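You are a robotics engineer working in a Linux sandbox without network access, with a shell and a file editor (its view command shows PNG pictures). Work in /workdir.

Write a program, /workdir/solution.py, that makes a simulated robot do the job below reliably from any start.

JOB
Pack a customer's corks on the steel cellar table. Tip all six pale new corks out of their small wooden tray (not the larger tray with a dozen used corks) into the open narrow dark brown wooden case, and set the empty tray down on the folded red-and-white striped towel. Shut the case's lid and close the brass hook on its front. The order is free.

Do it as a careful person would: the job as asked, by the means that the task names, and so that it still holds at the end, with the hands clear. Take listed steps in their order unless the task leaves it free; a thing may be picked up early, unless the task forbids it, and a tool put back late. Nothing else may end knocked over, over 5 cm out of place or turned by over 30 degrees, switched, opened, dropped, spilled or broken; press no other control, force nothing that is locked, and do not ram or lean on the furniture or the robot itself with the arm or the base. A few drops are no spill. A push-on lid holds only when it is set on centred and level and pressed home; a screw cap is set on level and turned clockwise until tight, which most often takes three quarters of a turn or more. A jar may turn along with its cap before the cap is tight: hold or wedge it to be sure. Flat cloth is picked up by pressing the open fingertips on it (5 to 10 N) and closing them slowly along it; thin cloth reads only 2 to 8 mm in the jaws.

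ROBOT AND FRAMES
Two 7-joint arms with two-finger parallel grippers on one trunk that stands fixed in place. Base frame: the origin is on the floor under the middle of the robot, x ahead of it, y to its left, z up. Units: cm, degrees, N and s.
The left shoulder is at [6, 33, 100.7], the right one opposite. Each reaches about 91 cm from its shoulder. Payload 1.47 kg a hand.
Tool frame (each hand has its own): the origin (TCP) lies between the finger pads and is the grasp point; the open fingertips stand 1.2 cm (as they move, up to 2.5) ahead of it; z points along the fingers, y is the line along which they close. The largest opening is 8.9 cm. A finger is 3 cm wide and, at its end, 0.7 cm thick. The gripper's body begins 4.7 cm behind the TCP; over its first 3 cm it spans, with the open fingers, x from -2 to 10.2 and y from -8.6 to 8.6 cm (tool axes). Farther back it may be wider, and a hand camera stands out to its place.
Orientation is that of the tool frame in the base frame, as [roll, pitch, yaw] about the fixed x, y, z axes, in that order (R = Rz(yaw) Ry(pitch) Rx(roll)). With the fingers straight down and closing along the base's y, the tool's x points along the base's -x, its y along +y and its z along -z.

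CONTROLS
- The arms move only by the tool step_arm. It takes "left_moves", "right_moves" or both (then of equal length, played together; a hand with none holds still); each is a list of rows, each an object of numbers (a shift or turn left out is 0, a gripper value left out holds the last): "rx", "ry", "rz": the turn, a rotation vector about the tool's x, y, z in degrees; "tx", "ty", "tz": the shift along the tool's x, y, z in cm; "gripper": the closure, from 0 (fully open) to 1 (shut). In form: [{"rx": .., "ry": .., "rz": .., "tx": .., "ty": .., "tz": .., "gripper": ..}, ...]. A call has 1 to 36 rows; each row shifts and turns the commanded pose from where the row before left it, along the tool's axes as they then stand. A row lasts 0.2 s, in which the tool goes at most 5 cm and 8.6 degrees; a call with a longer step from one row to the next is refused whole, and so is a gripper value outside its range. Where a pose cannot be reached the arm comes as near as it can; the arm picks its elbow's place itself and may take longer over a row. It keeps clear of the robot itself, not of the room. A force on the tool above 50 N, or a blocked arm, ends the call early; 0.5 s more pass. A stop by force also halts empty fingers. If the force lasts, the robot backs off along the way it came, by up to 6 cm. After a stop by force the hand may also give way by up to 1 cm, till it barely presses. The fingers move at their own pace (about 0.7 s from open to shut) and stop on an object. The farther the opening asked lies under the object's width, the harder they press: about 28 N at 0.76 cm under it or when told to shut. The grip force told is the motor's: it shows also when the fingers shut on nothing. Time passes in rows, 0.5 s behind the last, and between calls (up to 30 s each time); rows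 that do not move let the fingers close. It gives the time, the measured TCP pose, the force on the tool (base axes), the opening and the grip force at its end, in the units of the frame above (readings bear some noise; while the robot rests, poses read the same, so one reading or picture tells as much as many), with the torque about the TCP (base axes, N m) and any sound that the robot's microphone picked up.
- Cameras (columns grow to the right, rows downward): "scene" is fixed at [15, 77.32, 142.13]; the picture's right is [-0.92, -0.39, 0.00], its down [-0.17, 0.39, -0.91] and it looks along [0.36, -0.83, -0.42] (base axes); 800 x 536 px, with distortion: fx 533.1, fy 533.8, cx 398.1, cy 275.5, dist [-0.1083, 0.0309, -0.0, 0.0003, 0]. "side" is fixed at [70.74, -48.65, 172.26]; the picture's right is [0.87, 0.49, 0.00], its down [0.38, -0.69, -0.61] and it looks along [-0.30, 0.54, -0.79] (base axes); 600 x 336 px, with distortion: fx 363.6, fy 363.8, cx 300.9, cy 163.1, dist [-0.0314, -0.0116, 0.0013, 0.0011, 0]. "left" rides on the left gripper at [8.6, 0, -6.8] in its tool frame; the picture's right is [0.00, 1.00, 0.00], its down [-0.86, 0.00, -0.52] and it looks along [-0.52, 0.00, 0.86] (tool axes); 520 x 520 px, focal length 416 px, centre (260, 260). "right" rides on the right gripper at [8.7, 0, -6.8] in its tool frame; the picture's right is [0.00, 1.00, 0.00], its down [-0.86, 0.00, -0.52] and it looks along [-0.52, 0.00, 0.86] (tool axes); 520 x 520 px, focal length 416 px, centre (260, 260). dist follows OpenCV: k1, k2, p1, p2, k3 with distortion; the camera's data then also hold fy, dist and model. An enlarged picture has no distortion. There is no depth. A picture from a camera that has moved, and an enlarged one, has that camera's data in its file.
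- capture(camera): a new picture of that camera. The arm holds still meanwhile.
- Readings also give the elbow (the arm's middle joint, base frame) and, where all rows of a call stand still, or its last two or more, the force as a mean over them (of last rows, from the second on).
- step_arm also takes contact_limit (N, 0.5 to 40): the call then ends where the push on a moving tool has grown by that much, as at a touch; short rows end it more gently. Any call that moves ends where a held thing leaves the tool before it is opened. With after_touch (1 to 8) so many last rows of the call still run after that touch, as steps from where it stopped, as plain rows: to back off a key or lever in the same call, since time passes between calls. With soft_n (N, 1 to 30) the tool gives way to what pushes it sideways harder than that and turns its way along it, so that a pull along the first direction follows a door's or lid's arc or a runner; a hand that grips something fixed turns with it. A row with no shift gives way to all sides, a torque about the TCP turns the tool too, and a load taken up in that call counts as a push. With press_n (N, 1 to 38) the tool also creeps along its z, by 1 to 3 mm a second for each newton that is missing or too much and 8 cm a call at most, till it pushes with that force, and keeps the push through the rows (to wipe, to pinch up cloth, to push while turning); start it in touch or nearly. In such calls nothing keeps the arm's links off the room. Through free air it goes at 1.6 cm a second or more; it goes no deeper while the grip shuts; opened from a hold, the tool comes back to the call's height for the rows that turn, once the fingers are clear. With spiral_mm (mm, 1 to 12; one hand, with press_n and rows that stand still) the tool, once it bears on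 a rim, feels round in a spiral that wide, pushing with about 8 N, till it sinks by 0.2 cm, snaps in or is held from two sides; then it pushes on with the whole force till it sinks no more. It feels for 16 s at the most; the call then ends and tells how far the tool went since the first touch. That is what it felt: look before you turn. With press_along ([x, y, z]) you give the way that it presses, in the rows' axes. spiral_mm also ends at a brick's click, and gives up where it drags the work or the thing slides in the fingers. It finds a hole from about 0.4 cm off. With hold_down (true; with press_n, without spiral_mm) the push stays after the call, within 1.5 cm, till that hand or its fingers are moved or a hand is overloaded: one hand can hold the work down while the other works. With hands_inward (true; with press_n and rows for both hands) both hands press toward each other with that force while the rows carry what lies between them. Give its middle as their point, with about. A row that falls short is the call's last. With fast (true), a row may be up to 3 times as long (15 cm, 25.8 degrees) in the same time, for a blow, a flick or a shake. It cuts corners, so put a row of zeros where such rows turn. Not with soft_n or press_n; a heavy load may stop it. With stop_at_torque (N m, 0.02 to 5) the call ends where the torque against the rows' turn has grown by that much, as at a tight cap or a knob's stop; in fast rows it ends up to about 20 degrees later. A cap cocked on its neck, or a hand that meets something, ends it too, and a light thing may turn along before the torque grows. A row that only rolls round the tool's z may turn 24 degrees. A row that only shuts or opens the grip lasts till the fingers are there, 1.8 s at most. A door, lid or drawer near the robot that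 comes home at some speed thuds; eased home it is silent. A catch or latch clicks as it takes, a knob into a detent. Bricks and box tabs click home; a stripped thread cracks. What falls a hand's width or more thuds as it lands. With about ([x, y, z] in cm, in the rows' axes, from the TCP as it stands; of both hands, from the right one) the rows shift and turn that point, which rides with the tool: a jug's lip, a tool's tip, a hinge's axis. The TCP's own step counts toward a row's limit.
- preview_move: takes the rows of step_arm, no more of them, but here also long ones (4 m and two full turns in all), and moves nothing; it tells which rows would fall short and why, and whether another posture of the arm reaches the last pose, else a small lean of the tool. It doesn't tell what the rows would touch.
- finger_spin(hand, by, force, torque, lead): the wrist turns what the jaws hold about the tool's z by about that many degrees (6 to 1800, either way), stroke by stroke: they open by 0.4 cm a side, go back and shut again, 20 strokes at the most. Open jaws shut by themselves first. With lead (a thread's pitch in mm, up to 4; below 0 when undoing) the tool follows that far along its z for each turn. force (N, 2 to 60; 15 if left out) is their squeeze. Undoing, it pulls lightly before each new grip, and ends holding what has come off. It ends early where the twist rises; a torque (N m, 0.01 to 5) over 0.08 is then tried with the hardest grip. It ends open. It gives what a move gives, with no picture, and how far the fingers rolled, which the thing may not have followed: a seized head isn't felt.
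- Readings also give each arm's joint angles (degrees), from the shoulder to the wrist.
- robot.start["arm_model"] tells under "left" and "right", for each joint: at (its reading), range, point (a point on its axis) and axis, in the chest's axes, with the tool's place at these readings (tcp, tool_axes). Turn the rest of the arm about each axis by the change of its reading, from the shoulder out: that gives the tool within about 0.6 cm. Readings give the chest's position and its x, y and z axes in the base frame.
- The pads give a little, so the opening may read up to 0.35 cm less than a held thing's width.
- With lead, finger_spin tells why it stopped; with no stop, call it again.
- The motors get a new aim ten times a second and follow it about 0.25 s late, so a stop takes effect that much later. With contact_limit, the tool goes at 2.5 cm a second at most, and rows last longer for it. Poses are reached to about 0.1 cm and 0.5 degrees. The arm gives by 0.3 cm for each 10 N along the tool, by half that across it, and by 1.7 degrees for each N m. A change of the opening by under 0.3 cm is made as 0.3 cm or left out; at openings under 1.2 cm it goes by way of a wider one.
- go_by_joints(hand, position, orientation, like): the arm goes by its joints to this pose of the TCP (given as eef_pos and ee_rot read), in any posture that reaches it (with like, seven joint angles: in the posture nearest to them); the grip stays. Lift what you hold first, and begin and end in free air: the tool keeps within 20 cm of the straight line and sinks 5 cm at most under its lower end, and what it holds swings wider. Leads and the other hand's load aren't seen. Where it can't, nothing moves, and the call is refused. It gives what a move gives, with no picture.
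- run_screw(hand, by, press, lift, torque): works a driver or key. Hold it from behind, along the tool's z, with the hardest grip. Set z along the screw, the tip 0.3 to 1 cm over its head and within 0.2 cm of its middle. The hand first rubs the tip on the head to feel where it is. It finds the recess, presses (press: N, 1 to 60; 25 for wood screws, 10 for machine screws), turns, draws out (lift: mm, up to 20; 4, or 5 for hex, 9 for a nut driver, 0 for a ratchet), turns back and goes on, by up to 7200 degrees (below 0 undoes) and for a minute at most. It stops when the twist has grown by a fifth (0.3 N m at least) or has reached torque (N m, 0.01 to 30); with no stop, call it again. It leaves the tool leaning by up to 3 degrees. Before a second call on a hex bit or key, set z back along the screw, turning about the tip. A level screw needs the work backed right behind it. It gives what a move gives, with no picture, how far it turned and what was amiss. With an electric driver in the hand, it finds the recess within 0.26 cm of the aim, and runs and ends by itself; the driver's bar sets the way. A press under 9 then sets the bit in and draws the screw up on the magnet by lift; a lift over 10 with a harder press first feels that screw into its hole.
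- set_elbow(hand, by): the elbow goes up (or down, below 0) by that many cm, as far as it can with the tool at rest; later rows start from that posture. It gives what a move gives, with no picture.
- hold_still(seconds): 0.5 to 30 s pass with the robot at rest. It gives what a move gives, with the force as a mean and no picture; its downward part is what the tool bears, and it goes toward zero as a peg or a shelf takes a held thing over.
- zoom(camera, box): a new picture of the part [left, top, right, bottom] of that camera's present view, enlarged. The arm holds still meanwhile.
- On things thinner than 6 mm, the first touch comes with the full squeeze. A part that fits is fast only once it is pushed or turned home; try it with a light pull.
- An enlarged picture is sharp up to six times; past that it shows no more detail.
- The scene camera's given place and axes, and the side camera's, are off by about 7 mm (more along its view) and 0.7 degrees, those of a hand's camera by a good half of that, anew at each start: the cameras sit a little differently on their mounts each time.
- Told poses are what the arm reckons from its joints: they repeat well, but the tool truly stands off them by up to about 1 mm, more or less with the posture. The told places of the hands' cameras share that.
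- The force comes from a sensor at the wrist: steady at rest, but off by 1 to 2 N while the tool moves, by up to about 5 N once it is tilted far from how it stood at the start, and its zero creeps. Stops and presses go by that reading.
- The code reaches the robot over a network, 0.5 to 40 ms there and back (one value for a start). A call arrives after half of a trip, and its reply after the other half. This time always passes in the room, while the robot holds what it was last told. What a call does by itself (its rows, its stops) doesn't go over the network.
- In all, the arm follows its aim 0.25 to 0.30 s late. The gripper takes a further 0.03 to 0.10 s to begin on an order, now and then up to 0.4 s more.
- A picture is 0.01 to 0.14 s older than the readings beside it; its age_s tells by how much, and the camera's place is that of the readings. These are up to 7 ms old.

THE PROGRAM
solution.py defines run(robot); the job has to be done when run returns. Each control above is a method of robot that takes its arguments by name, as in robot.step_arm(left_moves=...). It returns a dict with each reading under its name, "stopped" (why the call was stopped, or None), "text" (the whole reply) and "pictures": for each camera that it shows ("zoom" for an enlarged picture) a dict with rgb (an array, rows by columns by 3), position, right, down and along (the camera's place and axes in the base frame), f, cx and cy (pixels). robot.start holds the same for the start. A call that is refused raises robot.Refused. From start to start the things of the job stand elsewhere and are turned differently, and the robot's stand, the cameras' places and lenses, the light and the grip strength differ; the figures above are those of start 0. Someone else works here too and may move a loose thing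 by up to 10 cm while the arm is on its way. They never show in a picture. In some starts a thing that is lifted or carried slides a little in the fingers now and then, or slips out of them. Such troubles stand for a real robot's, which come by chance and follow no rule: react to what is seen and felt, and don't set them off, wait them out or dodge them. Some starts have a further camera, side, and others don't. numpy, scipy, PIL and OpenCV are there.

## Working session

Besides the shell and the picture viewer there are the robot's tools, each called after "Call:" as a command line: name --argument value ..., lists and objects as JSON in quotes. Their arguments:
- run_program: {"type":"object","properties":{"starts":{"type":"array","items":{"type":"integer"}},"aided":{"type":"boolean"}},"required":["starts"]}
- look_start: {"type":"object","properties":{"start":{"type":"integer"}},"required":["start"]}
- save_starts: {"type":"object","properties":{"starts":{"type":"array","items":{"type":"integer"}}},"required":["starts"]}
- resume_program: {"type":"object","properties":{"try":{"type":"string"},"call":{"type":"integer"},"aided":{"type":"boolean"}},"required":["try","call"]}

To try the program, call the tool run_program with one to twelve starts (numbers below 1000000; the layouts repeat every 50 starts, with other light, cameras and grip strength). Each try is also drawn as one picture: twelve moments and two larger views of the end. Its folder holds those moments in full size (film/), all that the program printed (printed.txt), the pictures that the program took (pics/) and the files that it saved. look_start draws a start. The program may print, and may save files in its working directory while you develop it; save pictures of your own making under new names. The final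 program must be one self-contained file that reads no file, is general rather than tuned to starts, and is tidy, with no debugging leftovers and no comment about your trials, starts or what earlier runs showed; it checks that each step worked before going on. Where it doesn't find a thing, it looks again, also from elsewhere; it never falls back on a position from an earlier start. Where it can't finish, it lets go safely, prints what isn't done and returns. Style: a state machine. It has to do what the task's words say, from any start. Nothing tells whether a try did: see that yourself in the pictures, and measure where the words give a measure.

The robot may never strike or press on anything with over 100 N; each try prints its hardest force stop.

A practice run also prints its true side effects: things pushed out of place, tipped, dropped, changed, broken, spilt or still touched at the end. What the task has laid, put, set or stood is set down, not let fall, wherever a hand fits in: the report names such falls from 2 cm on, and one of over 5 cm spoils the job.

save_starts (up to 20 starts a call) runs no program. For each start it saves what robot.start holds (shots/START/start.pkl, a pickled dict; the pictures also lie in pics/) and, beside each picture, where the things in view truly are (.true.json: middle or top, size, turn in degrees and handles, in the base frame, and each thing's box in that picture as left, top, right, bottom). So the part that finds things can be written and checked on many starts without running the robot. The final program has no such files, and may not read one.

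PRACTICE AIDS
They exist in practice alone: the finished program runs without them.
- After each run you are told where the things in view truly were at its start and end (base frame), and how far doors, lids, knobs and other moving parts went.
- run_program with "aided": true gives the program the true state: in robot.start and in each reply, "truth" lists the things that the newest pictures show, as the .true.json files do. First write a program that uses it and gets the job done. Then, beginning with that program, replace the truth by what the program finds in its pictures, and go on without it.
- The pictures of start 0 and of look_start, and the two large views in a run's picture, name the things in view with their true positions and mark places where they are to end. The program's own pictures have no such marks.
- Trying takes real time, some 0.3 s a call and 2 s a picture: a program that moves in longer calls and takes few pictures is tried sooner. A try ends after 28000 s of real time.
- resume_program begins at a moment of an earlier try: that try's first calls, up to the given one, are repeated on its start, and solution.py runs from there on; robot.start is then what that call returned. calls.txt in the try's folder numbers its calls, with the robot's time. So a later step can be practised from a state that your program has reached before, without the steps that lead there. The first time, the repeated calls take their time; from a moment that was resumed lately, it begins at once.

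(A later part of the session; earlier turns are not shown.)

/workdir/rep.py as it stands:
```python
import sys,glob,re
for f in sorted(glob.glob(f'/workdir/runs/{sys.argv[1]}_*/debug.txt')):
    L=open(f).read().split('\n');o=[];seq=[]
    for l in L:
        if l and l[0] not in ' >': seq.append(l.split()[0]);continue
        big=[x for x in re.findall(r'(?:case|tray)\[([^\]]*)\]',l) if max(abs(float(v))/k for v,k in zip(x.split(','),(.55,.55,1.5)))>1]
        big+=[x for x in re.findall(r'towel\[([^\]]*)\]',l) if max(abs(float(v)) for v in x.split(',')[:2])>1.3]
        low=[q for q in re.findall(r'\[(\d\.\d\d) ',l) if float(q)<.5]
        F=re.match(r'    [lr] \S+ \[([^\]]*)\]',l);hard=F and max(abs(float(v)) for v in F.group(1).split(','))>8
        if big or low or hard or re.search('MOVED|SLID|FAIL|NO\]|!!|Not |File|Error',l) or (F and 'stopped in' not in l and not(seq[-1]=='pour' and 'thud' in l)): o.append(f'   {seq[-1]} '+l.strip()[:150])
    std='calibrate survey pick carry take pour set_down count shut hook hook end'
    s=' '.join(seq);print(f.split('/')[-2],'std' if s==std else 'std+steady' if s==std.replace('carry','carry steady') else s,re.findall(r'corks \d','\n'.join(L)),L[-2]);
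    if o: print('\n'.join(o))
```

```bash
cd /workdir && ls && wc -l src/*.py && python3 rep.py 014
```

```text
base.py
base2.py
build.sh
col.pkl
col.py
common.py
debug.py
dev.py
explore.py
fing0.py
fing1.py
fing2.py
fing3.py
geo.py
geo2.py
kin.py
lg.py
lid.py
lidfn.py
mont.py
mounts.pkl
mounts.py
mounts2.pkl
mounts3.pkl
ov.py
ov2.py
pics
proto.py
proto2.py
proto3.py
rep.py
runs
seg.pkl
shots
solution.py
src
start0
stub.py
summ.py
t1.py
t10.py
t11.py
t12.py
t13.py
t14.py
t15.py
t2.py
t3.pkl
t3.py
t4.py
t5.py
t6.py
t7.py
t8.py
t9.py
tri.py
v
vis0.py
  106 src/a_geometry.py
  206 src/b_fitting.py
  116 src/c_things.py
  151 src/d_finding.py
  101 src/e_poses.py
  100 src/f_arm.py
  376 src/g_job.py
 1156 total
014_start0 calibrate survey pick carry recover survey pick carry take pour recover survey steady take pour set_down count shut hook hook end ['corks 5'] end 204.2 cpu 35
   carry !! Setback('the tray slipped out of the right hand')
   pour !! Setback('the tray slipped out of the left hand')
   shut r 183.4 [0.4, -0.6, 0.3] 3.29 thud
014_start1 std ['corks 6'] end 134.4 cpu 20
   set_down #14 l SLID [0.6, 0.3, -0.4] tilt 1 vs 0 [0.67 0.47] towel[0.3, -0.0, 0.0]
014_start17 std+steady ['corks 6'] end 143.5 cpu 21
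   shut r 122.4 [0.2, -0.3, -0.4] 3.28 thud
   hook #22 r  case MOVED [0.0, -0.4, 0.0] yaw 1 tilt 0 [0.88 0.95]
014_start2 std+steady ['corks 6'] end 143.4 cpu 21
   survey #4 r [0.48 1.00] tray[0.2, -0.3, 0.3] [0.59 0.59] case[0.2, -0.1, -0.1]
   set_down #16 l SLID [0.1, 0.2, -0.7] tilt 15 vs 0 [0.65 0.51] towel[-0.2, -0.0, 0.0]
   count #18 r [0.49 0.98] case[-0.0, -0.0, 0.2]
   shut r 122.0 [0.1, -0.3, 0.5] 3.31 thud
014_start4 std+steady ['corks 6'] end 140.5 cpu 19
   set_down #16 l SLID [0.1, -0.2, -1.2] tilt 11 vs 0 [0.64 0.50] towel[-0.2, 0.2, 0.0]
   shut r 119.0 [0.9, 0.4, 1.0] 3.2 thud
014_start5 std ['corks 6'] end 135.9 cpu 19
   shut r 114.3 [-0.7, 0.1, -1.8] 3.16 thud
014_start7 calibrate survey pick carry take pour recover survey steady recover survey steady recover survey steady recover survey steady recover survey steady recover survey steady recover end [] end 132.7 cpu 48
   survey #4 r [0.71 1.00] tray[-0.2, 0.1, -0.5] [0.38 0.53 NO] case FAIL
   pour #12 r [0.76 0.08 NO] case FAIL
   pour !! Setback('the case is not in sight')
   survey #13 r [0.70 0.49] tray[-0.1, 0.1, -0.2] [0.97 0.02 NO] case FAIL
   steady #15 r [0.76 0.46] tray[0.9, -1.0, -0.2]
   steady #16 r [0.75 0.46] tray[0.9, -1.0, -0.2]
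   steady !! Setback('the right arm fell short of its aim')
   survey #17 r [0.72 0.51] tray[-0.1, 0.0, -0.2] [0.62 0.11 NO] case FAIL
   steady #19 r [0.73 0.49] tray[0.9, -1.0, -0.3]
   steady #20 r [0.74 0.49] tray[0.9, -1.0, -0.2]
   steady !! Setback('the right arm fell short of its aim')
   survey #21 r [0.72 0.52] tray[-0.1, 0.0, -0.2] [0.70 0.10 NO] case FAIL
   steady !! Setback('the right arm fell short of its aim')
   survey #24 r [0.73 0.53] tray[-0.1, 0.0, -0.2] [0.70 0.17] case[22.6, 1.1, 2.8]
   steady !! Setback('the right arm fell short of its aim')
   survey #27 r [0.70 0.54] tray[-0.1, 0.0, -0.2] [0.82 0.14 NO] case FAIL
   steady !! Setback('the right arm fell short of its aim')
   survey #30 r [0.72 0.54] tray[-0.1, 0.0, -0.2] [0.85 0.13 NO] case FAIL
   steady !! Setback('the right arm fell short of its aim')
   recover > Not done: tip the corks into the case
   recover > Not done: set the tray down on the towel
   recover > Not done: shut the lid
   recover > Not done: close the hook
014_start8 std ['corks 6'] end 133.6 cpu 19
   set_down #14 l SLID [0.5, 0.2, -0.3] tilt 0 vs 0 [0.65 0.40] towel[-0.2, 0.2, 0.0]
   shut r 112.8 [-0.4, -0.3, 0.4] 3.25 thud
   hook #20 r [0.49 0.98]/workdir/rep.py:10: SyntaxWarning: invalid escape sequence '\]'
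  if big or low or hard or re.search('MOVED|SLID|FAIL|NO\]|!!|Not |File|Error',l) or (F and 'stopped in' not in l and not(seq[-1]=='pour' and 'thud' in l)): o.append(f'   {seq[-1]} '+l.strip()[:150])
```

```bash
cd /workdir && cat src/g_job.py
```

```text
# ---------------------------------------------------------------- the job

PATIENCE = 7                            # visits to one state before the job is given up
POURED, PLACED = "tip the corks into the case", "set the tray down on the towel"
SHUT, HOOKED = "shut the lid", "close the hook"
LOOKOUTS = {"right": [(42, -20, 120), (54, -16, 124), (32, -24, 124), (44, -4, 128)],
            "left": [(42, 16, 120), (54, 22, 124), (32, 20, 124), (44, 6, 128)]}


def apart(one, other):
    return norm(one[:2, 3] - other[:2, 3])


class Job:
    """A state machine: each state is a method that does one step, checks it and names the next state."""

    def __init__(self, robot):
        readings = dict(robot.start)
        self.left, self.right = Arm(robot, readings, "left"), Arm(robot, readings, "right")
        self.case = self.tray = self.towel = None
        self.lid = LID_OPEN
        self.misses = 0                 # grasps in a row that did not get the tray's wall
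        self.to_do = {POURED, PLACED, SHUT, HOOKED}
        self.troubles = (Setback, robot.Refused)

    def work(self):
        state, visits = self.calibrate, Counter()
        while state and visits[state] < PATIENCE:
            visits[state] += 1
            try:
                state = state()
            except self.troubles as trouble:
                print(f"{state.__name__}: {trouble}")
                state = self.recover
        try:
            self.clear_hands()
        except self.troubles as trouble:
            print(f"The hands could not be cleared: {trouble}")
        for goal in (POURED, PLACED, SHUT, HOOKED):
            print(("Not done: " if goal in self.to_do else "Done: ") + goal)

    # ------------------------------------------------------------ looking

    def look(self, arm):
        picture = arm.picture()
        other = self.left if arm is self.right else self.right
        blinds = [block.at(arm.pose) for block in fingers(arm.width)] + other.blocks()
        return View(picture, camera_pose(picture) @ arm.mount, arm.white, blinds)

    def past_tray(self, view):
        """The same view for things that the tray may hide."""
        held = [arm.load for arm in (self.left, self.right) if arm.grip is not None]
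        return view.behind([LOADED_TRAY.at(pose) for pose in held or [self.tray] if pose is not None])

    def see_case(self, view):
        view = self.past_tray(view)
        known = [] if self.case is None else [fit_case(view, self.case, self.lid)]
        match = best_of([*known, find_case(view, self.lid)])
        if sure(match):
            self.case = match.pose
        return sure(match)

    def see_tray(self, view, heights):
        known = [] if self.tray is None else [as_small_tray(view, fit_tray(view, self.tray))]
        match = best_of([*known, *(find_tray(view, height) for height in heights)])
        if sure(match):
            self.tray = match.pose
        return sure(match)

    def see_towel(self, view):
        match = find_towel(self.past_tray(view))
        if sure(match) and (self.towel is None or match.seen > 0.8 or apart(match.pose, self.towel) > 2.5):
            self.towel = shift(*match.pose[:3, 3])
        return sure(match)

    def still_there(self, view, name, shape):
        """Refine the pose of the case or tray from close by; tells whether it is where it was."""
        pose = getattr(self, name)
        match = fit([(view, shape)], pose, 0.25 * ON_TABLE)
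        if not sure(match) or apart(match.pose, pose) > 0.9:
            return False
        setattr(self, name, match.pose)
        return True

    def watch_case(self, arm):
        if not self.see_case(self.look(arm)):
            raise Setback("the case is not in sight")

    # ------------------------------------------------------------ states

    def calibrate(self):
        """Find how each hand camera sits on its mount, from the fingers in its picture."""
        for arm in (self.left, self.right):
            for lookout in LOOKOUTS[arm.side]:
                arm.travel(shift(*lookout) @ INWARD, opening=0)
                shut = arm.picture(), arm.pose
                arm.set_opening(FULL_WIDTH)
                wide = arm.picture(), arm.pose
                arm.white = white_of(wide[0]["rgb"])
                match = camera_mount([wide, shut], arm.white)
                if match.quality > 0.6:
                    arm.mount = match.pose
                    break
        return self.survey

    def survey(self):
        """Look over the table, from further places if need be, and choose the next step."""
        self.tray, missing = None, {"case", "tray"} | ({"towel"} if self.towel is None else set())
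        for lookouts in zip(LOOKOUTS["right"], LOOKOUTS["left"]):
            for arm, lookout in zip((self.right, self.left), lookouts):
                arm.travel(shift(*lookout) @ INWARD, opening=FULL_WIDTH)
                view = self.look(arm)
                if "tray" in missing and self.see_tray(view, (TABLE, TOWEL_TOP + 0.5, TABLE + RIM)):
                    missing.remove("tray")
                if "case" in missing and self.see_case(view):
                    missing.remove("case")
                if arm is self.left and self.see_towel(view):
                    missing.discard("towel")
            if not missing:
                return self.next_step()
        print("Not found:", ", ".join(sorted(missing)))
        return None

    def next_step(self):
        if POURED in self.to_do or PLACED in self.to_do:
            tray = inv(self.case) @ self.tray
            if tray[2, 3] > RIM - 1:
                return self.steady
            return self.take if tray[1, 3] > 18 and abs(tray[0, 0]) > cos(35) else self.pick
        return self.shut if SHUT in self.to_do else self.hook

    def recover(self):
        self.clear_hands()
        return self.survey if self.right.white is not None else self.calibrate

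    def clear_hands(self):
        for arm in (self.left, self.right):
            if arm.grip is not None:
                self.let_go(arm)
        for arm in (self.left, self.right):
            if arm.pose[2, 3] < SAFE_HEIGHT - 1:
                if arm.width < PINCH_WIDTH - 0.3:
                    arm.set_opening(PINCH_WIDTH)
                back = arm.pose @ shift(z=-5)
                arm.move(back, raised(back), step=2.5)

    def let_go(self, arm):
        """Lower the tray till it stands on something, then open the fingers."""
        arm.feel(shift(z=TABLE - 1 - arm.load[2, 3]) @ arm.pose, force=3, step=0.4)
        self.tray = arm.load
        arm.set_opening(PINCH_WIDTH)

    def close_on_wall(self, arm, grip):
        """Slide the fingers over the tray's wall and shut them; back out if they do not get it."""
        target = self.tray @ grip
        arm.feel(target, force=4)
        if difference(arm.pose, target)[2] < 0.5:
            arm.set_opening(0)
            if arm.on_wall():
                arm.grip, self.misses = grip @ shift(z=difference(target, arm.pose)[2]), 0
                return True
            arm.set_opening(PINCH_WIDTH)
        arm.move(target @ shift(z=-5), step=2)
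        self.misses += 1
        return False

    def pinch_from_above(self, choose):
        """Take the tray with the right hand, by the grip that choose gives for where the tray is by then."""
        arm, high = self.right, True
        for _ in range(8):
            grip, planned = choose(), self.tray
            above = shift(z=13) @ planned @ grip @ shift(y=3)
            (arm.travel if high else arm.move)(above, opening=PINCH_WIDTH)
            high = False
            if not self.see_tray(self.look(arm), [planned[2, 3]]):
                raise Setback("the tray is no longer where it was")
            if apart(self.tray, planned) > 2 or abs(self.tray[:3, 0] @ planned[:3, 0]) < cos(10):
                continue
            grip = choose()
            arm.reach(self.tray @ grip @ shift(z=-5), step=3)
            if self.still_there(self.look(arm), "tray", TRAY_SHAPE):
                arm.move(self.tray @ grip @ shift(z=-3.5))
                if self.close_on_wall(arm, grip):
                    return
        raise Setback("the tray's wall could not be gripped")

    def grip_on_table(self):
        tray = inv(self.case) @ self.tray
        wall = walls_facing(tray, X)[0]
        gaps = np.roll(gaps_in_wall(wall), -self.misses)
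        for lean, along in itertools.product((0, 15, 30), gaps):
            grip = pinch(wall, along, lean, 1)
            if min(clearance(place(tray @ grip @ shift(z=-back), HAND_POINTS), case_blocks()) for back in (0, 4, 8)) > 1:
                return grip
        raise Setback("there is no room for the hand at the tray")

    def grip_on_case(self):
        wall = walls_facing(self.tray, self.case[:3, 1])[0]
        return pinch(wall, np.roll(gaps_in_wall(wall), -self.misses)[0], 0, 1)

    def pick(self):
        """Pinch the tray's near wall with the right hand while the left one looks at the case."""
        self.left.travel(self.case @ shift(-14, 13, 32) @ INWARD, opening=FULL_WIDTH)
        self.pinch_from_above(self.grip_on_table)
        self.watch_case(self.left)
        return self.carry

    def carry(self):
        """Bring the tray low to the case, then up, and rest it on the rim, where the left hand can get at it."""
        arm, grip = self.right, self.right.grip
        tray = inv(self.case) @ arm.load
        leaning = grip[2, 2] > -cos(5)
        low = [shift(z=0.7) @ tray, *low_path(tray, grip, FRONT_LIMIT + 3 * leaning)]
        if leaning:
            arm.move(*(self.case @ pose @ grip for pose in low))
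            self.let_go(arm)
            arm.move(arm.pose @ shift(z=-5), step=2)
            return self.pick
        on_short_wall = abs(grip[1, 1]) > 0.7
        spin = 90 * on_short_wall - heading(low[-1] @ grip @ turn(z=90))
        rise, over = path_over_case(low[-1], spin)
        arm.move(*(self.case @ pose @ grip for pose in low + rise))
        arm.reach(*(self.case @ pose @ grip for pose in over))
        planned = self.case
        self.watch_case(self.left)
        if apart(self.case, planned) > 0.6:
            arm.reach(self.case @ over[-1] @ grip, step=2)
        arm.feel(shift(z=-3.6) @ arm.pose, force=4, step=0.5)
        self.tray = arm.load
        if on_short_wall and self.tray[2, 3] < TABLE + RIM + 0.3:
            return self.take
        self.tray = shift(z=TABLE + RIM - self.tray[2, 3]) @ self.tray
        arm.set_opening(PINCH_WIDTH)
        arm.move(shift(z=6) @ arm.pose, step=2)
        return self.steady

    def steady(self):
        """Hold the tray on the rim by its right wall."""
        self.pinch_from_above(self.grip_on_case)
        return self.take

    def take(self):
        """Pinch the tray's near long wall with the left hand, slanting in from the left."""
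        arm = self.left
        for attempt in range(4):
            self.tray = self.tray @ turn(z=180 * (self.tray[:3, 0] @ self.case[:3, 0] < 0))
            grip = pinch(0, (2.05, 3.2, 0.9)[self.misses % 3], 62, -1)
            far = shift(z=6) @ self.tray @ grip @ shift(0, -2.5, -9)
            (arm.move if attempt else arm.travel)(far, opening=PINCH_WIDTH)
            match = fit_tray(self.look(arm), self.tray)
            if not sure(match):
                break
            self.tray = match.pose
            arm.reach(self.tray @ grip @ shift(z=-4), step=2)
            if not self.still_there(self.look(arm), "tray", TRAY_SHAPE):
                continue
            arm.move(self.tray @ grip @ shift(z=-3.5))
            if self.close_on_wall(arm, grip):
                if self.right.grip is not None:
                    self.right.set_opening(PINCH_WIDTH)
                    self.right.move(shift(z=6) @ self.right.pose, step=2)
                return self.pour if POURED in self.to_do else self.set_down
        raise Setback("the left hand could not take the tray")

    def pour(self):
        """Tip the tray over the case; the right camera first sees how it lies in the fingers."""
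        arm = self.left

        def tip(*tilts):
            arm.move(*(self.case @ pouring(tilt) @ arm.grip for tilt in tilts))

        self.right.travel(self.case @ shift(-8, -14, 28) @ turn(z=35) @ SLANTED, opening=FULL_WIDTH)
        self.watch_case(self.right)
        lift = TABLE + RIM + 2.5 - arm.load[2, 3]
        arm.reach(shift(z=1) @ arm.pose, shift(z=lift) @ arm.pose, self.case @ pouring(15) @ arm.grip, step=1.8, swing=4)
        view = self.look(self.right)
        self.see_case(view)
        match = fit([(view, TRAY_SHAPE)], arm.load, 0.5 * ON_TABLE + 0.8 * OFF_LEVEL, search=9)
        if sure(match):
            arm.grip = inv(match.pose) @ arm.pose
        tip(*np.arange(15, 61, 2.5))
        tip(*np.arange(62.5, 116, 2.5))
        self.to_do.remove(POURED)
        tip(*range(110, 59, -5))
        arm.move(self.case @ shift(-3, 6, RIM + 3.5) @ arm.grip)
        return self.set_down

    def set_down(self):
        """Look at the towel from beside the held tray, lower the tray onto it and see that it stands there."""
        arm = self.left

        def over_towel(x, y, z):
            spot = inv(self.case) @ self.towel
            return self.case @ shift(spot[0, 3] + x, max(spot[1, 3] + y, 21.5), z) @ arm.grip

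        load = inv(self.case) @ arm.load
        height = max(load[2, 3], 6)
        aside = self.case @ shift(load[0, 3], max(load[1, 3], 22), height) @ arm.grip
        arm.move(shift(z=height - load[2, 3]) @ arm.pose, aside, step=3.5)
        for x, y in ((11, 0), (20, 3), (11, 10)):
            arm.move(over_towel(x, y, 7), step=3.5)
            if self.see_towel(self.look(arm)):
                break
        arm.reach(over_towel(0, 0, 5.5), over_towel(0, 0, 4.2), step=2.5)
        self.let_go(arm)
        arm.move(arm.pose @ shift(z=-5), step=1.5)
        arm.move(shift(z=14) @ arm.pose, opening=FULL_WIDTH)
        if not self.tray_on_towel():
            raise Setback("the tray does not stand on the towel")
        self.to_do.remove(PLACED)
        return self.count

    def tray_on_towel(self):
        view = self.look(self.left)
        return self.see_tray(view, [TOWEL_TOP]) and abs(self.tray[2, 3] - TOWEL_TOP) < 0.1

    def count(self):
        """See that the corks are in the case."""
        self.right.travel(self.case @ shift(-5, -3, 26) @ turn(z=15) @ SLANTED, opening=FULL_WIDTH)
        view = self.look(self.right)
        if not self.see_case(view):
            raise Setback("the case is not in sight")
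        print("corks", count_corks(view, self.case))
        return self.shut

    def shut(self):
        """Lead the lid down by its tab, which lies loosely between the fingers."""
        arm = self.right
        pose, opening = fork(self.lid, extra=1.5)
        arm.travel(self.case @ pose @ shift(z=-12), opening=opening)
        if not self.still_there(self.past_tray(self.look(arm)), "case", case_shape(self.lid)):
            raise Setback("the case is no longer where it was")
        arm.reach(self.case @ pose, step=1.5)
        for angles in (np.arange(self.lid, 12, -3), np.arange(min(self.lid, 12), -1.1, -0.75)):
            forks = [fork(max(angle, 0)) for angle in angles]
            poses = [self.case @ shift(z=0.2 * min(angle, 0)) @ pose for angle, (pose, _) in zip(angles, forks)]
            rows = arm.rows(poses, 5, 8.5)
            arm.play([dict(row, gripper=closure(opening)) for row, (_, opening) in zip(rows, forks)])
        arm.move(shift(-1.5, 0, 0.5) @ arm.pose, shift(-3, 0, 8) @ arm.pose, step=1.5)
        self.lid = 0
        self.to_do.discard(SHUT)
        return self.hook

    def inspect_front(self):
        """Look at the case's front; tells whether the lid is down and the hook closed."""
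        self.right.move(self.case @ shift(-6, -1, 12) @ pushing_hook(8), opening=FULL_WIDTH)
        view = self.past_tray(self.look(self.right))
        angle, match = lid_angle(view, self.case)
        if not sure(match) or apart(match.pose, self.case) > 1.5:
            raise Setback("the case is no longer where it was")
        self.case, self.lid = match.pose, angle if angle > 5 else 0
        return self.lid == 0, hook_closed(view, self.case)

    def hook(self):
        """Push the hook over its pin with the shut fingers."""
        arm = self.right
        shut, hooked = self.inspect_front()
        if not shut:
            self.to_do.add(SHUT)
            raise Setback("the lid is not down")
        if hooked:
            self.to_do.discard(HOOKED)
            return None
        arm.move(self.case @ shift(-3, -1, 5) @ pushing_hook(82), step=3, opening=0)
        if not self.still_there(self.past_tray(self.look(arm)), "case", case_shape(0)):
            raise Setback("the case is no longer where it was")
        arm.reach(self.case @ shift(x=-2.5) @ pushing_hook(82), self.case @ pushing_hook(82), step=1.2)
        arm.move(*(self.case @ pushing_hook(angle) for angle in np.linspace(80, -3, 22)))
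        arm.move(self.case @ pushing_hook(8), self.case @ shift(-5, -1, 5) @ pushing_hook(8), step=1.5)
        return self.hook


def run(robot):
    Job(robot).work()
```

```bash
cd /workdir && cat src/e_poses.py src/f_arm.py
```

```text
# ---------------------------------------------------------------- tool poses and paths

DOWN = turn(x=180)                      # fingers down, camera on the far side
INWARD = turn(z=180) @ DOWN             # fingers down, camera on the robot's side
SLANTED = turn(y=-45) @ DOWN            # fingers down and ahead, camera above them
PINCH_WIDTH = 1.6
FRONT_LIMIT = 4.8                       # how near to the open lid the tray may come, along the case's x
PERCH_Y = -6.5                          # where the case's front and end walls bear the tray
HAND_POINTS = np.vstack([block.points() for block in HAND + [Box((-1.6, 1.6), (-2.2, 2.2), (-4.7, 2.4))]])
TRAY_POINTS = TRAY.points()


def eased(path, count):
    return [path(share) for share in smooth(np.arange(1, count + 1) / count)]


def half_extents(tray):
    return np.abs(tray[:2, :2]) @ TRAY.extents[:2, 1]


def pinch(quarter, along, lean, side):
    """The tool in the tray's frame, astride a wall; side +1 or -1 says which way along it the camera stands."""
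    wall = turn(z=90 * quarter) @ shift(x=WALL / 2 - TRAY.extents[quarter % 2, 1])
    tips = shift(0, along, WALL + 0.08 + 1.6 * sin(lean))
    return wall @ tips @ turn(x=side * lean) @ turn(z=90 * side) @ DOWN @ shift(z=-fingertip(PINCH_WIDTH))


def walls_facing(tray, inward):
    """The tray's walls, first the one from which the way into the tray is nearest to a direction."""
    return sorted(range(4), key=lambda quarter: -(tray @ turn(z=90 * quarter))[:3, 0] @ inward)


def gaps_in_wall(quarter):
    """Places along a wall, first those between the standing corks."""
    return (0, -1.8, 1.8, -3.8) if quarter % 2 else (-2.25, 2.25, -4.6, 0)


def room(tray, grip):
    """How far a held tray, given in the case's frame, and the hand are from the case."""
    return clearance(np.vstack([place(tray, TRAY_POINTS), place(tray @ grip, HAND_POINTS)]), case_blocks())


def low_path(tray, grip, front=FRONT_LIMIT):
    """Tray poses just above the table, round the lid to beside the case, in the case's frame."""
    pose = shift(*tray[:3, 3]) @ shift(z=1.8) @ turn(z=heading(tray))
    half = half_extents(pose)
    goal = np.array([min(pose[0, 3], front - half[0]), max(pose[1, 3], -14.3 - half[1])])
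    path = [pose]
    while norm(goal - pose[:2, 3]) > 0.3:
        x, y = np.clip(goal - pose[:2, 3], -0.5, 0.5)
        steps = [step @ pose for step in (shift(y=y), shift(x=x)) if norm(step[:3, 3]) > 0.01]
        needed = min(1.5, room(pose, grip)) - 1e-6
        steps = [step for step in steps if room(step, grip) >= needed]
        if not steps:
            break
        pose = steps[0]
        path.append(pose)
    return path[::4] + [pose]


def path_over_case(start, spin):
    """Tray poses up from beside the case and over its end, turning by spin degrees, in the case's frame."""
    x, y, z = start[:3, 3]
    height = RIM + 3

    def over(share):
        turned = turn(z=heading(start) + spin * np.clip((share - 0.25) / 0.75, 0, 1))
        front = FRONT_LIMIT - half_extents(turned)[0]
        return shift(np.interp(share, (0, 0.25), (x, front)), np.interp(share, (0, 0.55), (y, PERCH_Y)), height) @ turned

    return eased(lambda share: shift(z=(height - z) * share) @ start, 5), eased(over, 14 + int(abs(spin) / 7))


def pouring(tilt):
    """The tray in the case's frame, tipped over a long wall that stays just above the opening."""
    late = smooth((tilt - 65) / 35)
    turned = turn(z=8 + 22 * late) @ turn(x=4 * late) @ turn(y=tilt)
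    lowest = place(turned, grid([0], (-7.5, 7.5), (-2.2, 0)))[:, 2].min()
    return shift(-1.5 + 0.2 * late, 1 + 3 * late, RIM + 0.8 - lowest) @ turned @ shift(-6.5, 0, -2.2)


LID_SECTION = np.vstack([Box(block.extents[0], (-7.5, -7.5), block.extents[2]).points(0.1) for block in (LID, TAB)])


def fork(angle, extra=0.0):
    """The tool in the case's frame, and its opening, with the lid's tab loosely between the fingers."""
    pitch = np.interp(angle, (0, 60, LID_OPEN), (50, 53, 55))
    depth = np.interp(angle, (0, 15, 50, 78, LID_OPEN), (1.3, 1.4, 2.6, 2.9, 3.6))
    tab = shift(*place(hinge(angle), (-13, -7.5, 1.1))) @ turn(y=pitch - 90) @ turn(z=90) @ DOWN
    section = place(inv(tab) @ hinge(angle), LID_SECTION)
    between = section[section[:, 2] < depth + 0.2, 1]
    opening = min(8.8, np.ptp(between) + 0.6 + extra)
    return tab @ shift(0, between.max() + 0.3 + (extra - opening) / 2, depth - fingertip(opening)), opening


def pushing_hook(angle):
    """The shut fingers in the case's frame, with a tip's edge against the hook's arm."""
    touch = place(hook_pivot(angle), (-0.35, 1.6, 4.3)) + (0, 0.62, -0.85)
    return shift(*touch) @ SLANTED @ shift(-1.6, 0, -2.5)


# ---------------------------------------------------------------- the arms

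SAFE_HEIGHT = TABLE + 26


class Setback(Exception):
    """A step did not work out; the job goes on from a fresh look."""


def raised(pose):
    return shift(z=max(0, SAFE_HEIGHT - pose[2, 3])) @ pose


class Arm:
    def __init__(self, robot, readings, side):
        self.robot, self.readings, self.side = robot, readings, side
        self.midway = turn(z=90 if side == "right" else -90) @ DOWN
        self.mount, self.white = np.eye(4), None
        self.grip = None                # the tool's pose in the frame of the tray, while it holds it

    @property
    def pose(self):
        axes = Rotation.from_euler("xyz", self.readings[self.side + "_ee_rot"], degrees=True).as_matrix()
        return frame(axes, self.readings[self.side + "_eef_pos"])

    @property
    def width(self):
        return self.readings[self.side + "_width"]

    @property
    def load(self):
        return self.pose @ inv(self.grip)

    def blocks(self):
        return [block.at(self.pose) for block in HAND + fingers(self.width)]

    def on_wall(self):
        return 0.3 < self.width < 1.1

    def play(self, rows, **limits):
        """Run rows; tells whether a touch ended them."""
        for first in range(0, len(rows), 36):
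            reply = self.robot.step_arm(**{self.side + "_moves": rows[first:first + 36]}, **limits)
            self.readings.update(reply)
            if self.grip is not None and not self.on_wall():
                self.grip = None
                raise Setback(f"the tray slipped out of the {self.side} hand")
            if reply["stopped"] and not limits:
                raise Setback(f"the {self.side} arm was stopped: {reply['stopped']}")
            if reply["stopped"]:
                return True
        return False

    def rows(self, poses, step, swing):
        rows, pose = [], self.pose
        for target in poses:
            whole = difference(pose, target)
            count = int(np.ceil(max(norm(whole[:3]) / step, norm(whole[3:]) / swing, 1)))
            for index in range(count):
                part = np.r_[whole[:3] @ turn(*whole[3:] * index / count)[:3, :3], whole[3:]] / count
                rows.append(dict(zip(("tx", "ty", "tz", "rx", "ry", "rz"), part.tolist())))
            pose = target
        return rows

    def move(self, *poses, step=4.5, swing=8, opening=None):
        rows = self.rows(poses, step, swing)
        if opening is not None:
            rows[0]["gripper"] = closure(opening)
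        self.play(rows)

    def reach(self, *poses, **options):
        self.move(*poses, **options)
        miss = difference(self.pose, poses[-1])
        if norm(miss[:3]) > 0.8 or norm(miss[3:]) > 4:
            raise Setback(f"the {self.side} arm fell short of its aim")

    def feel(self, pose, force, step=1.0):
        """Go gently toward a pose; tells whether something was touched."""
        return self.play(self.rows([pose], step, 8), contact_limit=force)

    def travel(self, *poses, opening=None):
        """Go to the poses over the top of everything, turning the wrist the way that it can go."""
        start, end = raised(self.pose), raised(poses[0])
        way = [start, end]
        if norm(difference(start, end)[3:]) > 125:
            way.insert(1, shift(*(start + end)[:3, 3] / 2) @ self.midway)
        self.move(*way, *poses, opening=opening)

    def set_opening(self, opening):
        self.grip = None
        self.play([{"gripper": closure(opening)}])

    def picture(self):
        return self.robot.capture(camera=self.side)["pictures"][self.side]


def closure(opening):
    return float(np.clip(1 - opening / FULL_WIDTH, 0, 1))
```

```bash
cd /workdir && cat src/a_geometry.py src/b_fitting.py
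```

```text
import copy
import itertools
from collections import Counter, namedtuple

import cv2
import numpy as np
from scipy.spatial.transform import Rotation

inv = np.linalg.inv
norm = np.linalg.norm
X, Y, Z = np.eye(3)


# ---------------------------------------------------------------- geometry

def sin(degrees):
    return np.sin(np.radians(degrees))


def cos(degrees):
    return np.cos(np.radians(degrees))


def frame(axes=np.eye(3), origin=(0, 0, 0)):
    pose = np.eye(4)
    pose[:3, :3], pose[:3, 3] = axes, origin
    return pose


def shift(x=0.0, y=0.0, z=0.0):
    return frame(origin=(x, y, z))


def turn(x=0.0, y=0.0, z=0.0):
    """A turn by the rotation vector (x, y, z) in degrees."""
    return frame(Rotation.from_rotvec([x, y, z], degrees=True).as_matrix())


def twist(steps):
    """The pose, or poses, given by a shift and a rotation vector."""
    steps = np.asarray(steps, float)
    poses = np.zeros(steps.shape[:-1] + (4, 4))
    poses[..., :3, :3] = Rotation.from_rotvec(steps[..., 3:], degrees=True).as_matrix()
    poses[..., :3, 3], poses[..., 3, 3] = steps[..., :3], 1
    return poses


def difference(start, end):
    """The shift and rotation vector from one pose to another, in the first one's axes."""
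    step = inv(start) @ end
    return np.r_[step[:3, 3], Rotation.from_matrix(step[:3, :3]).as_rotvec(degrees=True)]


def place(pose, points):
    """Points given in a frame, or in each of a stack of frames, as seen from outside."""
    origin = pose[:3, 3] if pose.ndim == 2 else pose[:, None, :3, 3]
    return np.asarray(points, float) @ pose[..., :3, :3].swapaxes(-1, -2) + origin


def heading(pose):
    return np.degrees(np.arctan2(pose[1, 0], pose[0, 0]))


def slope(pose):
    return np.degrees(np.arccos(np.clip(pose[2, 2], -1, 1)))


def smooth(share):
    share = np.clip(share, 0, 1)
    return share * share * (3 - 2 * share)


def grid(*axes):
    return np.array(list(itertools.product(*axes)), float)


class Box:
    """A block given by its extents along the axes of a frame."""

    def __init__(self, x, y, z, pose=np.eye(4)):
        self.extents = np.array([x, y, z], float)
        self.pose = pose

    def at(self, pose):
        return Box(*self.extents, pose @ self.pose)

    def points(self, spacing=1.0):
        axes = [np.linspace(low, high, 2 + int((high - low) / spacing)) for low, high in self.extents]
        return place(self.pose, grid(*axes))

    def distance(self, points):
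        local = place(inv(self.pose), points)
        low, high = self.extents.T
        return norm(np.maximum(0, np.maximum(low - local, local - high)), axis=-1)

    def crossed(self, eye, points, reach=1.0):
        """Whether the rays from the eye, reach times as long as to the points, meet the block."""
        start = place(inv(self.pose), eye)
        rays = place(inv(self.pose), points) - start
        times = (self.extents.T[:, None] - start) / np.where(rays == 0, 1e-9, rays)
        enter, leave = times.min(0).max(1), times.max(0).min(1)
        return (enter < leave) & (leave > 0) & (enter < reach)


def clearance(points, boxes):
    return min(box.distance(points).min() for box in boxes)


# ---------------------------------------------------------------- pictures

# A tone is (brightness, red over green, green over blue), all as logarithms.
TONES = np.array([[1 / 3, 1 / 3, 1 / 3], [1, -1, 0], [0, 1, -1]])


def light(rgb):
    """Pixel values with the camera's flattening of bright colours undone."""
    return (rgb + 6) / (1 - 0.7 * (rgb / 255) ** 2)


def white_of(rgb):
    """The colour of the bare steel, which is the least reddish of what is bright."""
    pixels = cv2.GaussianBlur(np.float32(rgb), (0, 0), 1.5).reshape(-1, 3) + 2
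    pixels = pixels[pixels.mean(1) >= min(70, np.median(pixels.mean(1)))]
    redness = pixels[:, 0] / pixels[:, 2]
    low, high = np.percentile(redness, [3, 25])
    return np.median(pixels[(redness >= low) & (redness <= high)], 0)


def camera_pose(picture):
    return frame(np.transpose([picture["right"], picture["down"], picture["along"]]), picture["position"])


def sample(image, pixels):
    rows = np.float32(np.clip(pixels, -9, 9999)).reshape(-1, pixels.shape[-2], 2)
    parts = [cv2.remap(image, rows[first:first + 30000], None, cv2.INTER_LINEAR, borderMode=cv2.BORDER_REPLICATE)
             for first in range(0, len(rows), 30000)]
    return np.concatenate(parts).reshape(pixels.shape[:-1] + image.shape[2:])


class View:
    """A picture without its colour cast, its camera, and the blocks known to be in the way."""

    def __init__(self, picture, pose, white, blinds=()):
        self.pose, self.eye, self.blinds = pose, pose[:3, 3], list(blinds)
        self.focal = picture["f"]
        self.centre = np.array([picture["cx"], picture["cy"]]) - 0.5
        self.colour = (cv2.GaussianBlur(np.float32(picture["rgb"]), (0, 0), 0.7) + 6) / np.float32(white + 6)
        self.tones = np.log(light(cv2.GaussianBlur(np.float32(picture["rgb"]), (0, 0), 1.2)) / light(white)) @ TONES.T
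        self.size = np.array(self.colour.shape[1::-1])

    def project(self, points):
        local = place(inv(self.pose), points)
        return self.centre + self.focal * local[..., :2] / np.maximum(local[..., 2:], 1e-3)

    def rays(self, pixels):
        flat = (pixels - self.centre) / self.focal
        return np.c_[flat, np.ones(len(flat))] @ self.pose[:3, :3].T

    def frames(self, pixels):
        return ((pixels > 4) & (pixels < self.size - 5)).all(-1)

    def behind(self, blinds):
        """The same view with more blocks in the way."""
        view = copy.copy(self)
        view.blinds = self.blinds + blinds
        return view

    def hides(self, points):
        hidden = np.zeros(len(points), bool)
        for blind in self.blinds:
            hidden |= blind.crossed(self.eye, points)
        return hidden

    def shows(self, points):
        return self.frames(self.project(points)) & ~self.hides(points)

    def likeness(self, *bands):
        """For each pixel, from 0 to 1, how well its tone lies in one of the bands (lowest tone, highest tone)."""
        margins = [(np.minimum(self.tones - low, high - self.tones) / [0.3, 0.08, 0.08]).min(2) for low, high in bands]
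        return np.float32(np.clip(np.max(margins, 0) + 0.5, 0, 1))


# ---------------------------------------------------------------- fitting outlines to pictures

# edges(eye) gives rows of (point, direction, inward normal); contrast holds the changes of tone
# that may mark the way inward across an edge.
Shape = namedtuple("Shape", "edges contrast")
Match = namedtuple("Match", "pose quality seen")
SCATTER = np.vstack([np.zeros(6), np.random.default_rng(0).normal(size=(399, 6))])


def segment(start, end, inward, spacing=0.35):
    start, end = np.array(start, float), np.array(end, float)
    length = norm(end - start)
    count = max(2, int(length / spacing))
    points = start + np.outer((np.arange(count) + 0.5) / count, end - start)
    return np.hstack([points, np.tile(np.r_[(end - start) / length, inward], (count, 1))])


def moved(pose, edges):
    return np.hstack([place(pose, edges[:, :3]), edges[:, 3:6] @ pose[:3, :3].T, edges[:, 6:] @ pose[:3, :3].T])


def silhouette(box, eye, rounding=0.15):
    """The edges of a block with rounded edges that stand against the background."""
    eye = place(inv(box.pose), eye)
    low, high = box.extents.T
    edges = []
    for axis, sides in itertools.product(range(3), grid((-1, 1), (-1, 1))):
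        side = np.insert(sides, axis, 0)
        corner = np.where(side > 0, high, low)
        if np.count_nonzero(side * (eye - corner) > 0) == 1:
            outward = np.cross(np.eye(3)[axis], eye - corner)
            outward *= np.sign(outward @ side) / norm(outward)
            ends = np.tile(corner + rounding * (outward - side), (2, 1))
            ends[:, axis] = low[axis] + 0.3, high[axis] - 0.3
            edges.append(segment(*ends, -outward))
    return moved(box.pose, np.vstack(edges))


class Probe:
    """The edges of a shape that a view shows, ready to be compared with the picture."""

    def __init__(self, view, shape, pose):
        edges = shape.edges(place(inv(pose), view.eye))
        self.view, self.contrast, self.total = view, shape.contrast @ TONES, len(edges)
        edges = edges[view.shows(place(pose, edges[:, :3]))]
        self.points = edges[:, :3]
        self.pixels, ahead, within = (self.project(pose, way) for way in (0, 0.01 * edges[:, 3:6], 0.01 * edges[:, 6:]))
        self.along = (ahead - self.pixels) / (norm(ahead - self.pixels, axis=1, keepdims=True) + 1e-12)
        across = self.along[:, ::-1] * [1, -1]
        self.inward = across * np.sign((across * (within - self.pixels)).sum(1, keepdims=True))
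        self.scale = view.focal / norm(place(pose, self.points) - view.eye, axis=1)

    def project(self, poses, offset=0):
        return self.view.project(place(poses, self.points + offset))

    def strength(self, change):
        return norm(np.maximum(change @ self.contrast.T, 0), axis=-1)

    def scores(self, poses):
        """How well the picture has edges where each pose puts them; the wider the poses scatter, the coarser."""
        pixels = self.project(poses)
        reach = np.clip(0.5 * (pixels * self.inward).sum(-1).std(0), 1.5, 0.45 * self.scale + 1.5)[:, None]
        inner, outer = (sample(self.view.colour, pixels + way * reach * self.inward) for way in (1, -1))
        return np.tanh(self.strength(2 * (inner - outer) / (inner + outer)) / 3).sum(1)

    def offsets(self, tolerance):
        """For each edge point, the pixels inward to the picture's nearest edge, and its weight."""
        steps = np.arange(-7, 7.1, 0.5)
        across = self.pixels[:, None] + steps[:, None] * self.inward[:, None]
        profile = np.mean([sample(self.view.colour, across + k * self.along[:, None]) for k in range(-2, 3)], 0)
        strength = self.strength((profile[:, 4:] - profile[:, :-4]) / profile.mean(1, keepdims=True))
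        before, here, after = strength[:, :-2], strength[:, 1:-1], strength[:, 2:]
        offsets = steps[3:-3] + 0.25 * (before - after) / np.minimum(before - 2 * here + after, -1e-6)
        peaks = (here >= before) & (here > after) & (here > 0.35)
        offsets = np.where(peaks, offsets, 0)
        weights = peaks * np.tanh(here / 1.2) / (1 + (offsets / tolerance[:, None]) ** 2)
        best = np.arange(len(weights)), weights.argmax(1)
        return offsets[best], weights[best]


def probes_of(sights, pose):
    probes = [Probe(view, shape, pose) for view, shape in sights]
    return [probe for probe in probes if len(probe.points) > 4]


def fit(sights, guess, spread, search=6):
    """Fit a pose to pairs of (view, shape); spread is the guess's uncertainty as a shift and a turn."""
    spread = np.array(spread, float) + 1e-4
    step, cloud = np.zeros(6), SCATTER * spread
    for _ in range(search):
        steps = step + cloud
        probes, poses = probes_of(sights, guess @ twist(step)), guess @ twist(steps)
        scores = sum(probe.scores(poses) for probe in probes) - 0.5 * ((steps / spread) ** 2).sum(1)
        best = steps[np.argsort(-scores)[:20]]
        step = best[:5].mean(0)
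        cloud = SCATTER @ np.linalg.cholesky(1.5 * np.cov(best.T) + np.diag((0.03 * spread) ** 2)).T
    for slack in (2.5, 2, 1.5, 1, 1):
        stiffness, pull, quality, seen = np.diag(spread ** -2), -step / spread ** 2, [], 0
        for probe in probes_of(sights, guess @ twist(step)):
            tolerance = slack * np.clip(0.08 * probe.scale, 1, 2)
            offsets, weights = probe.offsets(tolerance)
            nudged = probe.project(guess @ twist(step + 0.01 * np.eye(6)))
            slopes = ((nudged - probe.pixels) * probe.inward).sum(-1) / 0.01
            weighted = 0.2 * slopes * weights / tolerance ** 2
            stiffness += weighted @ slopes.T
            pull += weighted @ offsets
            quality += list(weights)
            seen += len(weights) / probe.total / len(sights)
        step = step + np.linalg.solve(stiffness, pull)
    return Match(guess @ twist(step), sum(quality) / max(len(quality), 1), seen)


def candidates(view, likeness, inside, outside, poses, count=4):
    """The poses, well apart, that best put the inside points on a colour and the outside points off it."""
    pixels = grid(*map(np.arange, view.size[::-1] // 4))[:, ::-1] * 4 + 1.5
    hidden = view.hides(view.eye + 18 * view.rays(pixels)).reshape(view.size[::-1] // 4)
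    evidence = (likeness - 0.25) * cv2.resize(np.float32(~hidden), tuple(map(int, view.size)))
    evidence = cv2.copyMakeBorder(evidence[1:-1, 1:-1], 1, 1, 1, 1, cv2.BORDER_CONSTANT, value=0)
    poses = poses[sample(cv2.dilate(likeness, np.ones((41, 41))), view.project(poses[:, None, :3, 3]))[:, 0] > 0.5]
    if not len(poses):
        return []
    scores = np.concatenate([sample(evidence, view.project(place(part, inside))).mean(1)
                             - sample(evidence, view.project(place(part, outside))).mean(1)
                             for part in np.array_split(poses, len(poses) // 4000 + 1)])
    found = []
    while len(found) < count and scores.max() > 0.15:
        found.append(poses[scores.argmax()])
        near = norm(poses[:, :3, 3] - found[-1][:3, 3], axis=1) < 4
        scores[near & (np.abs(poses[:, :3, 0] @ found[-1][:3, 0]) > cos(30))] = -1
    return found
```

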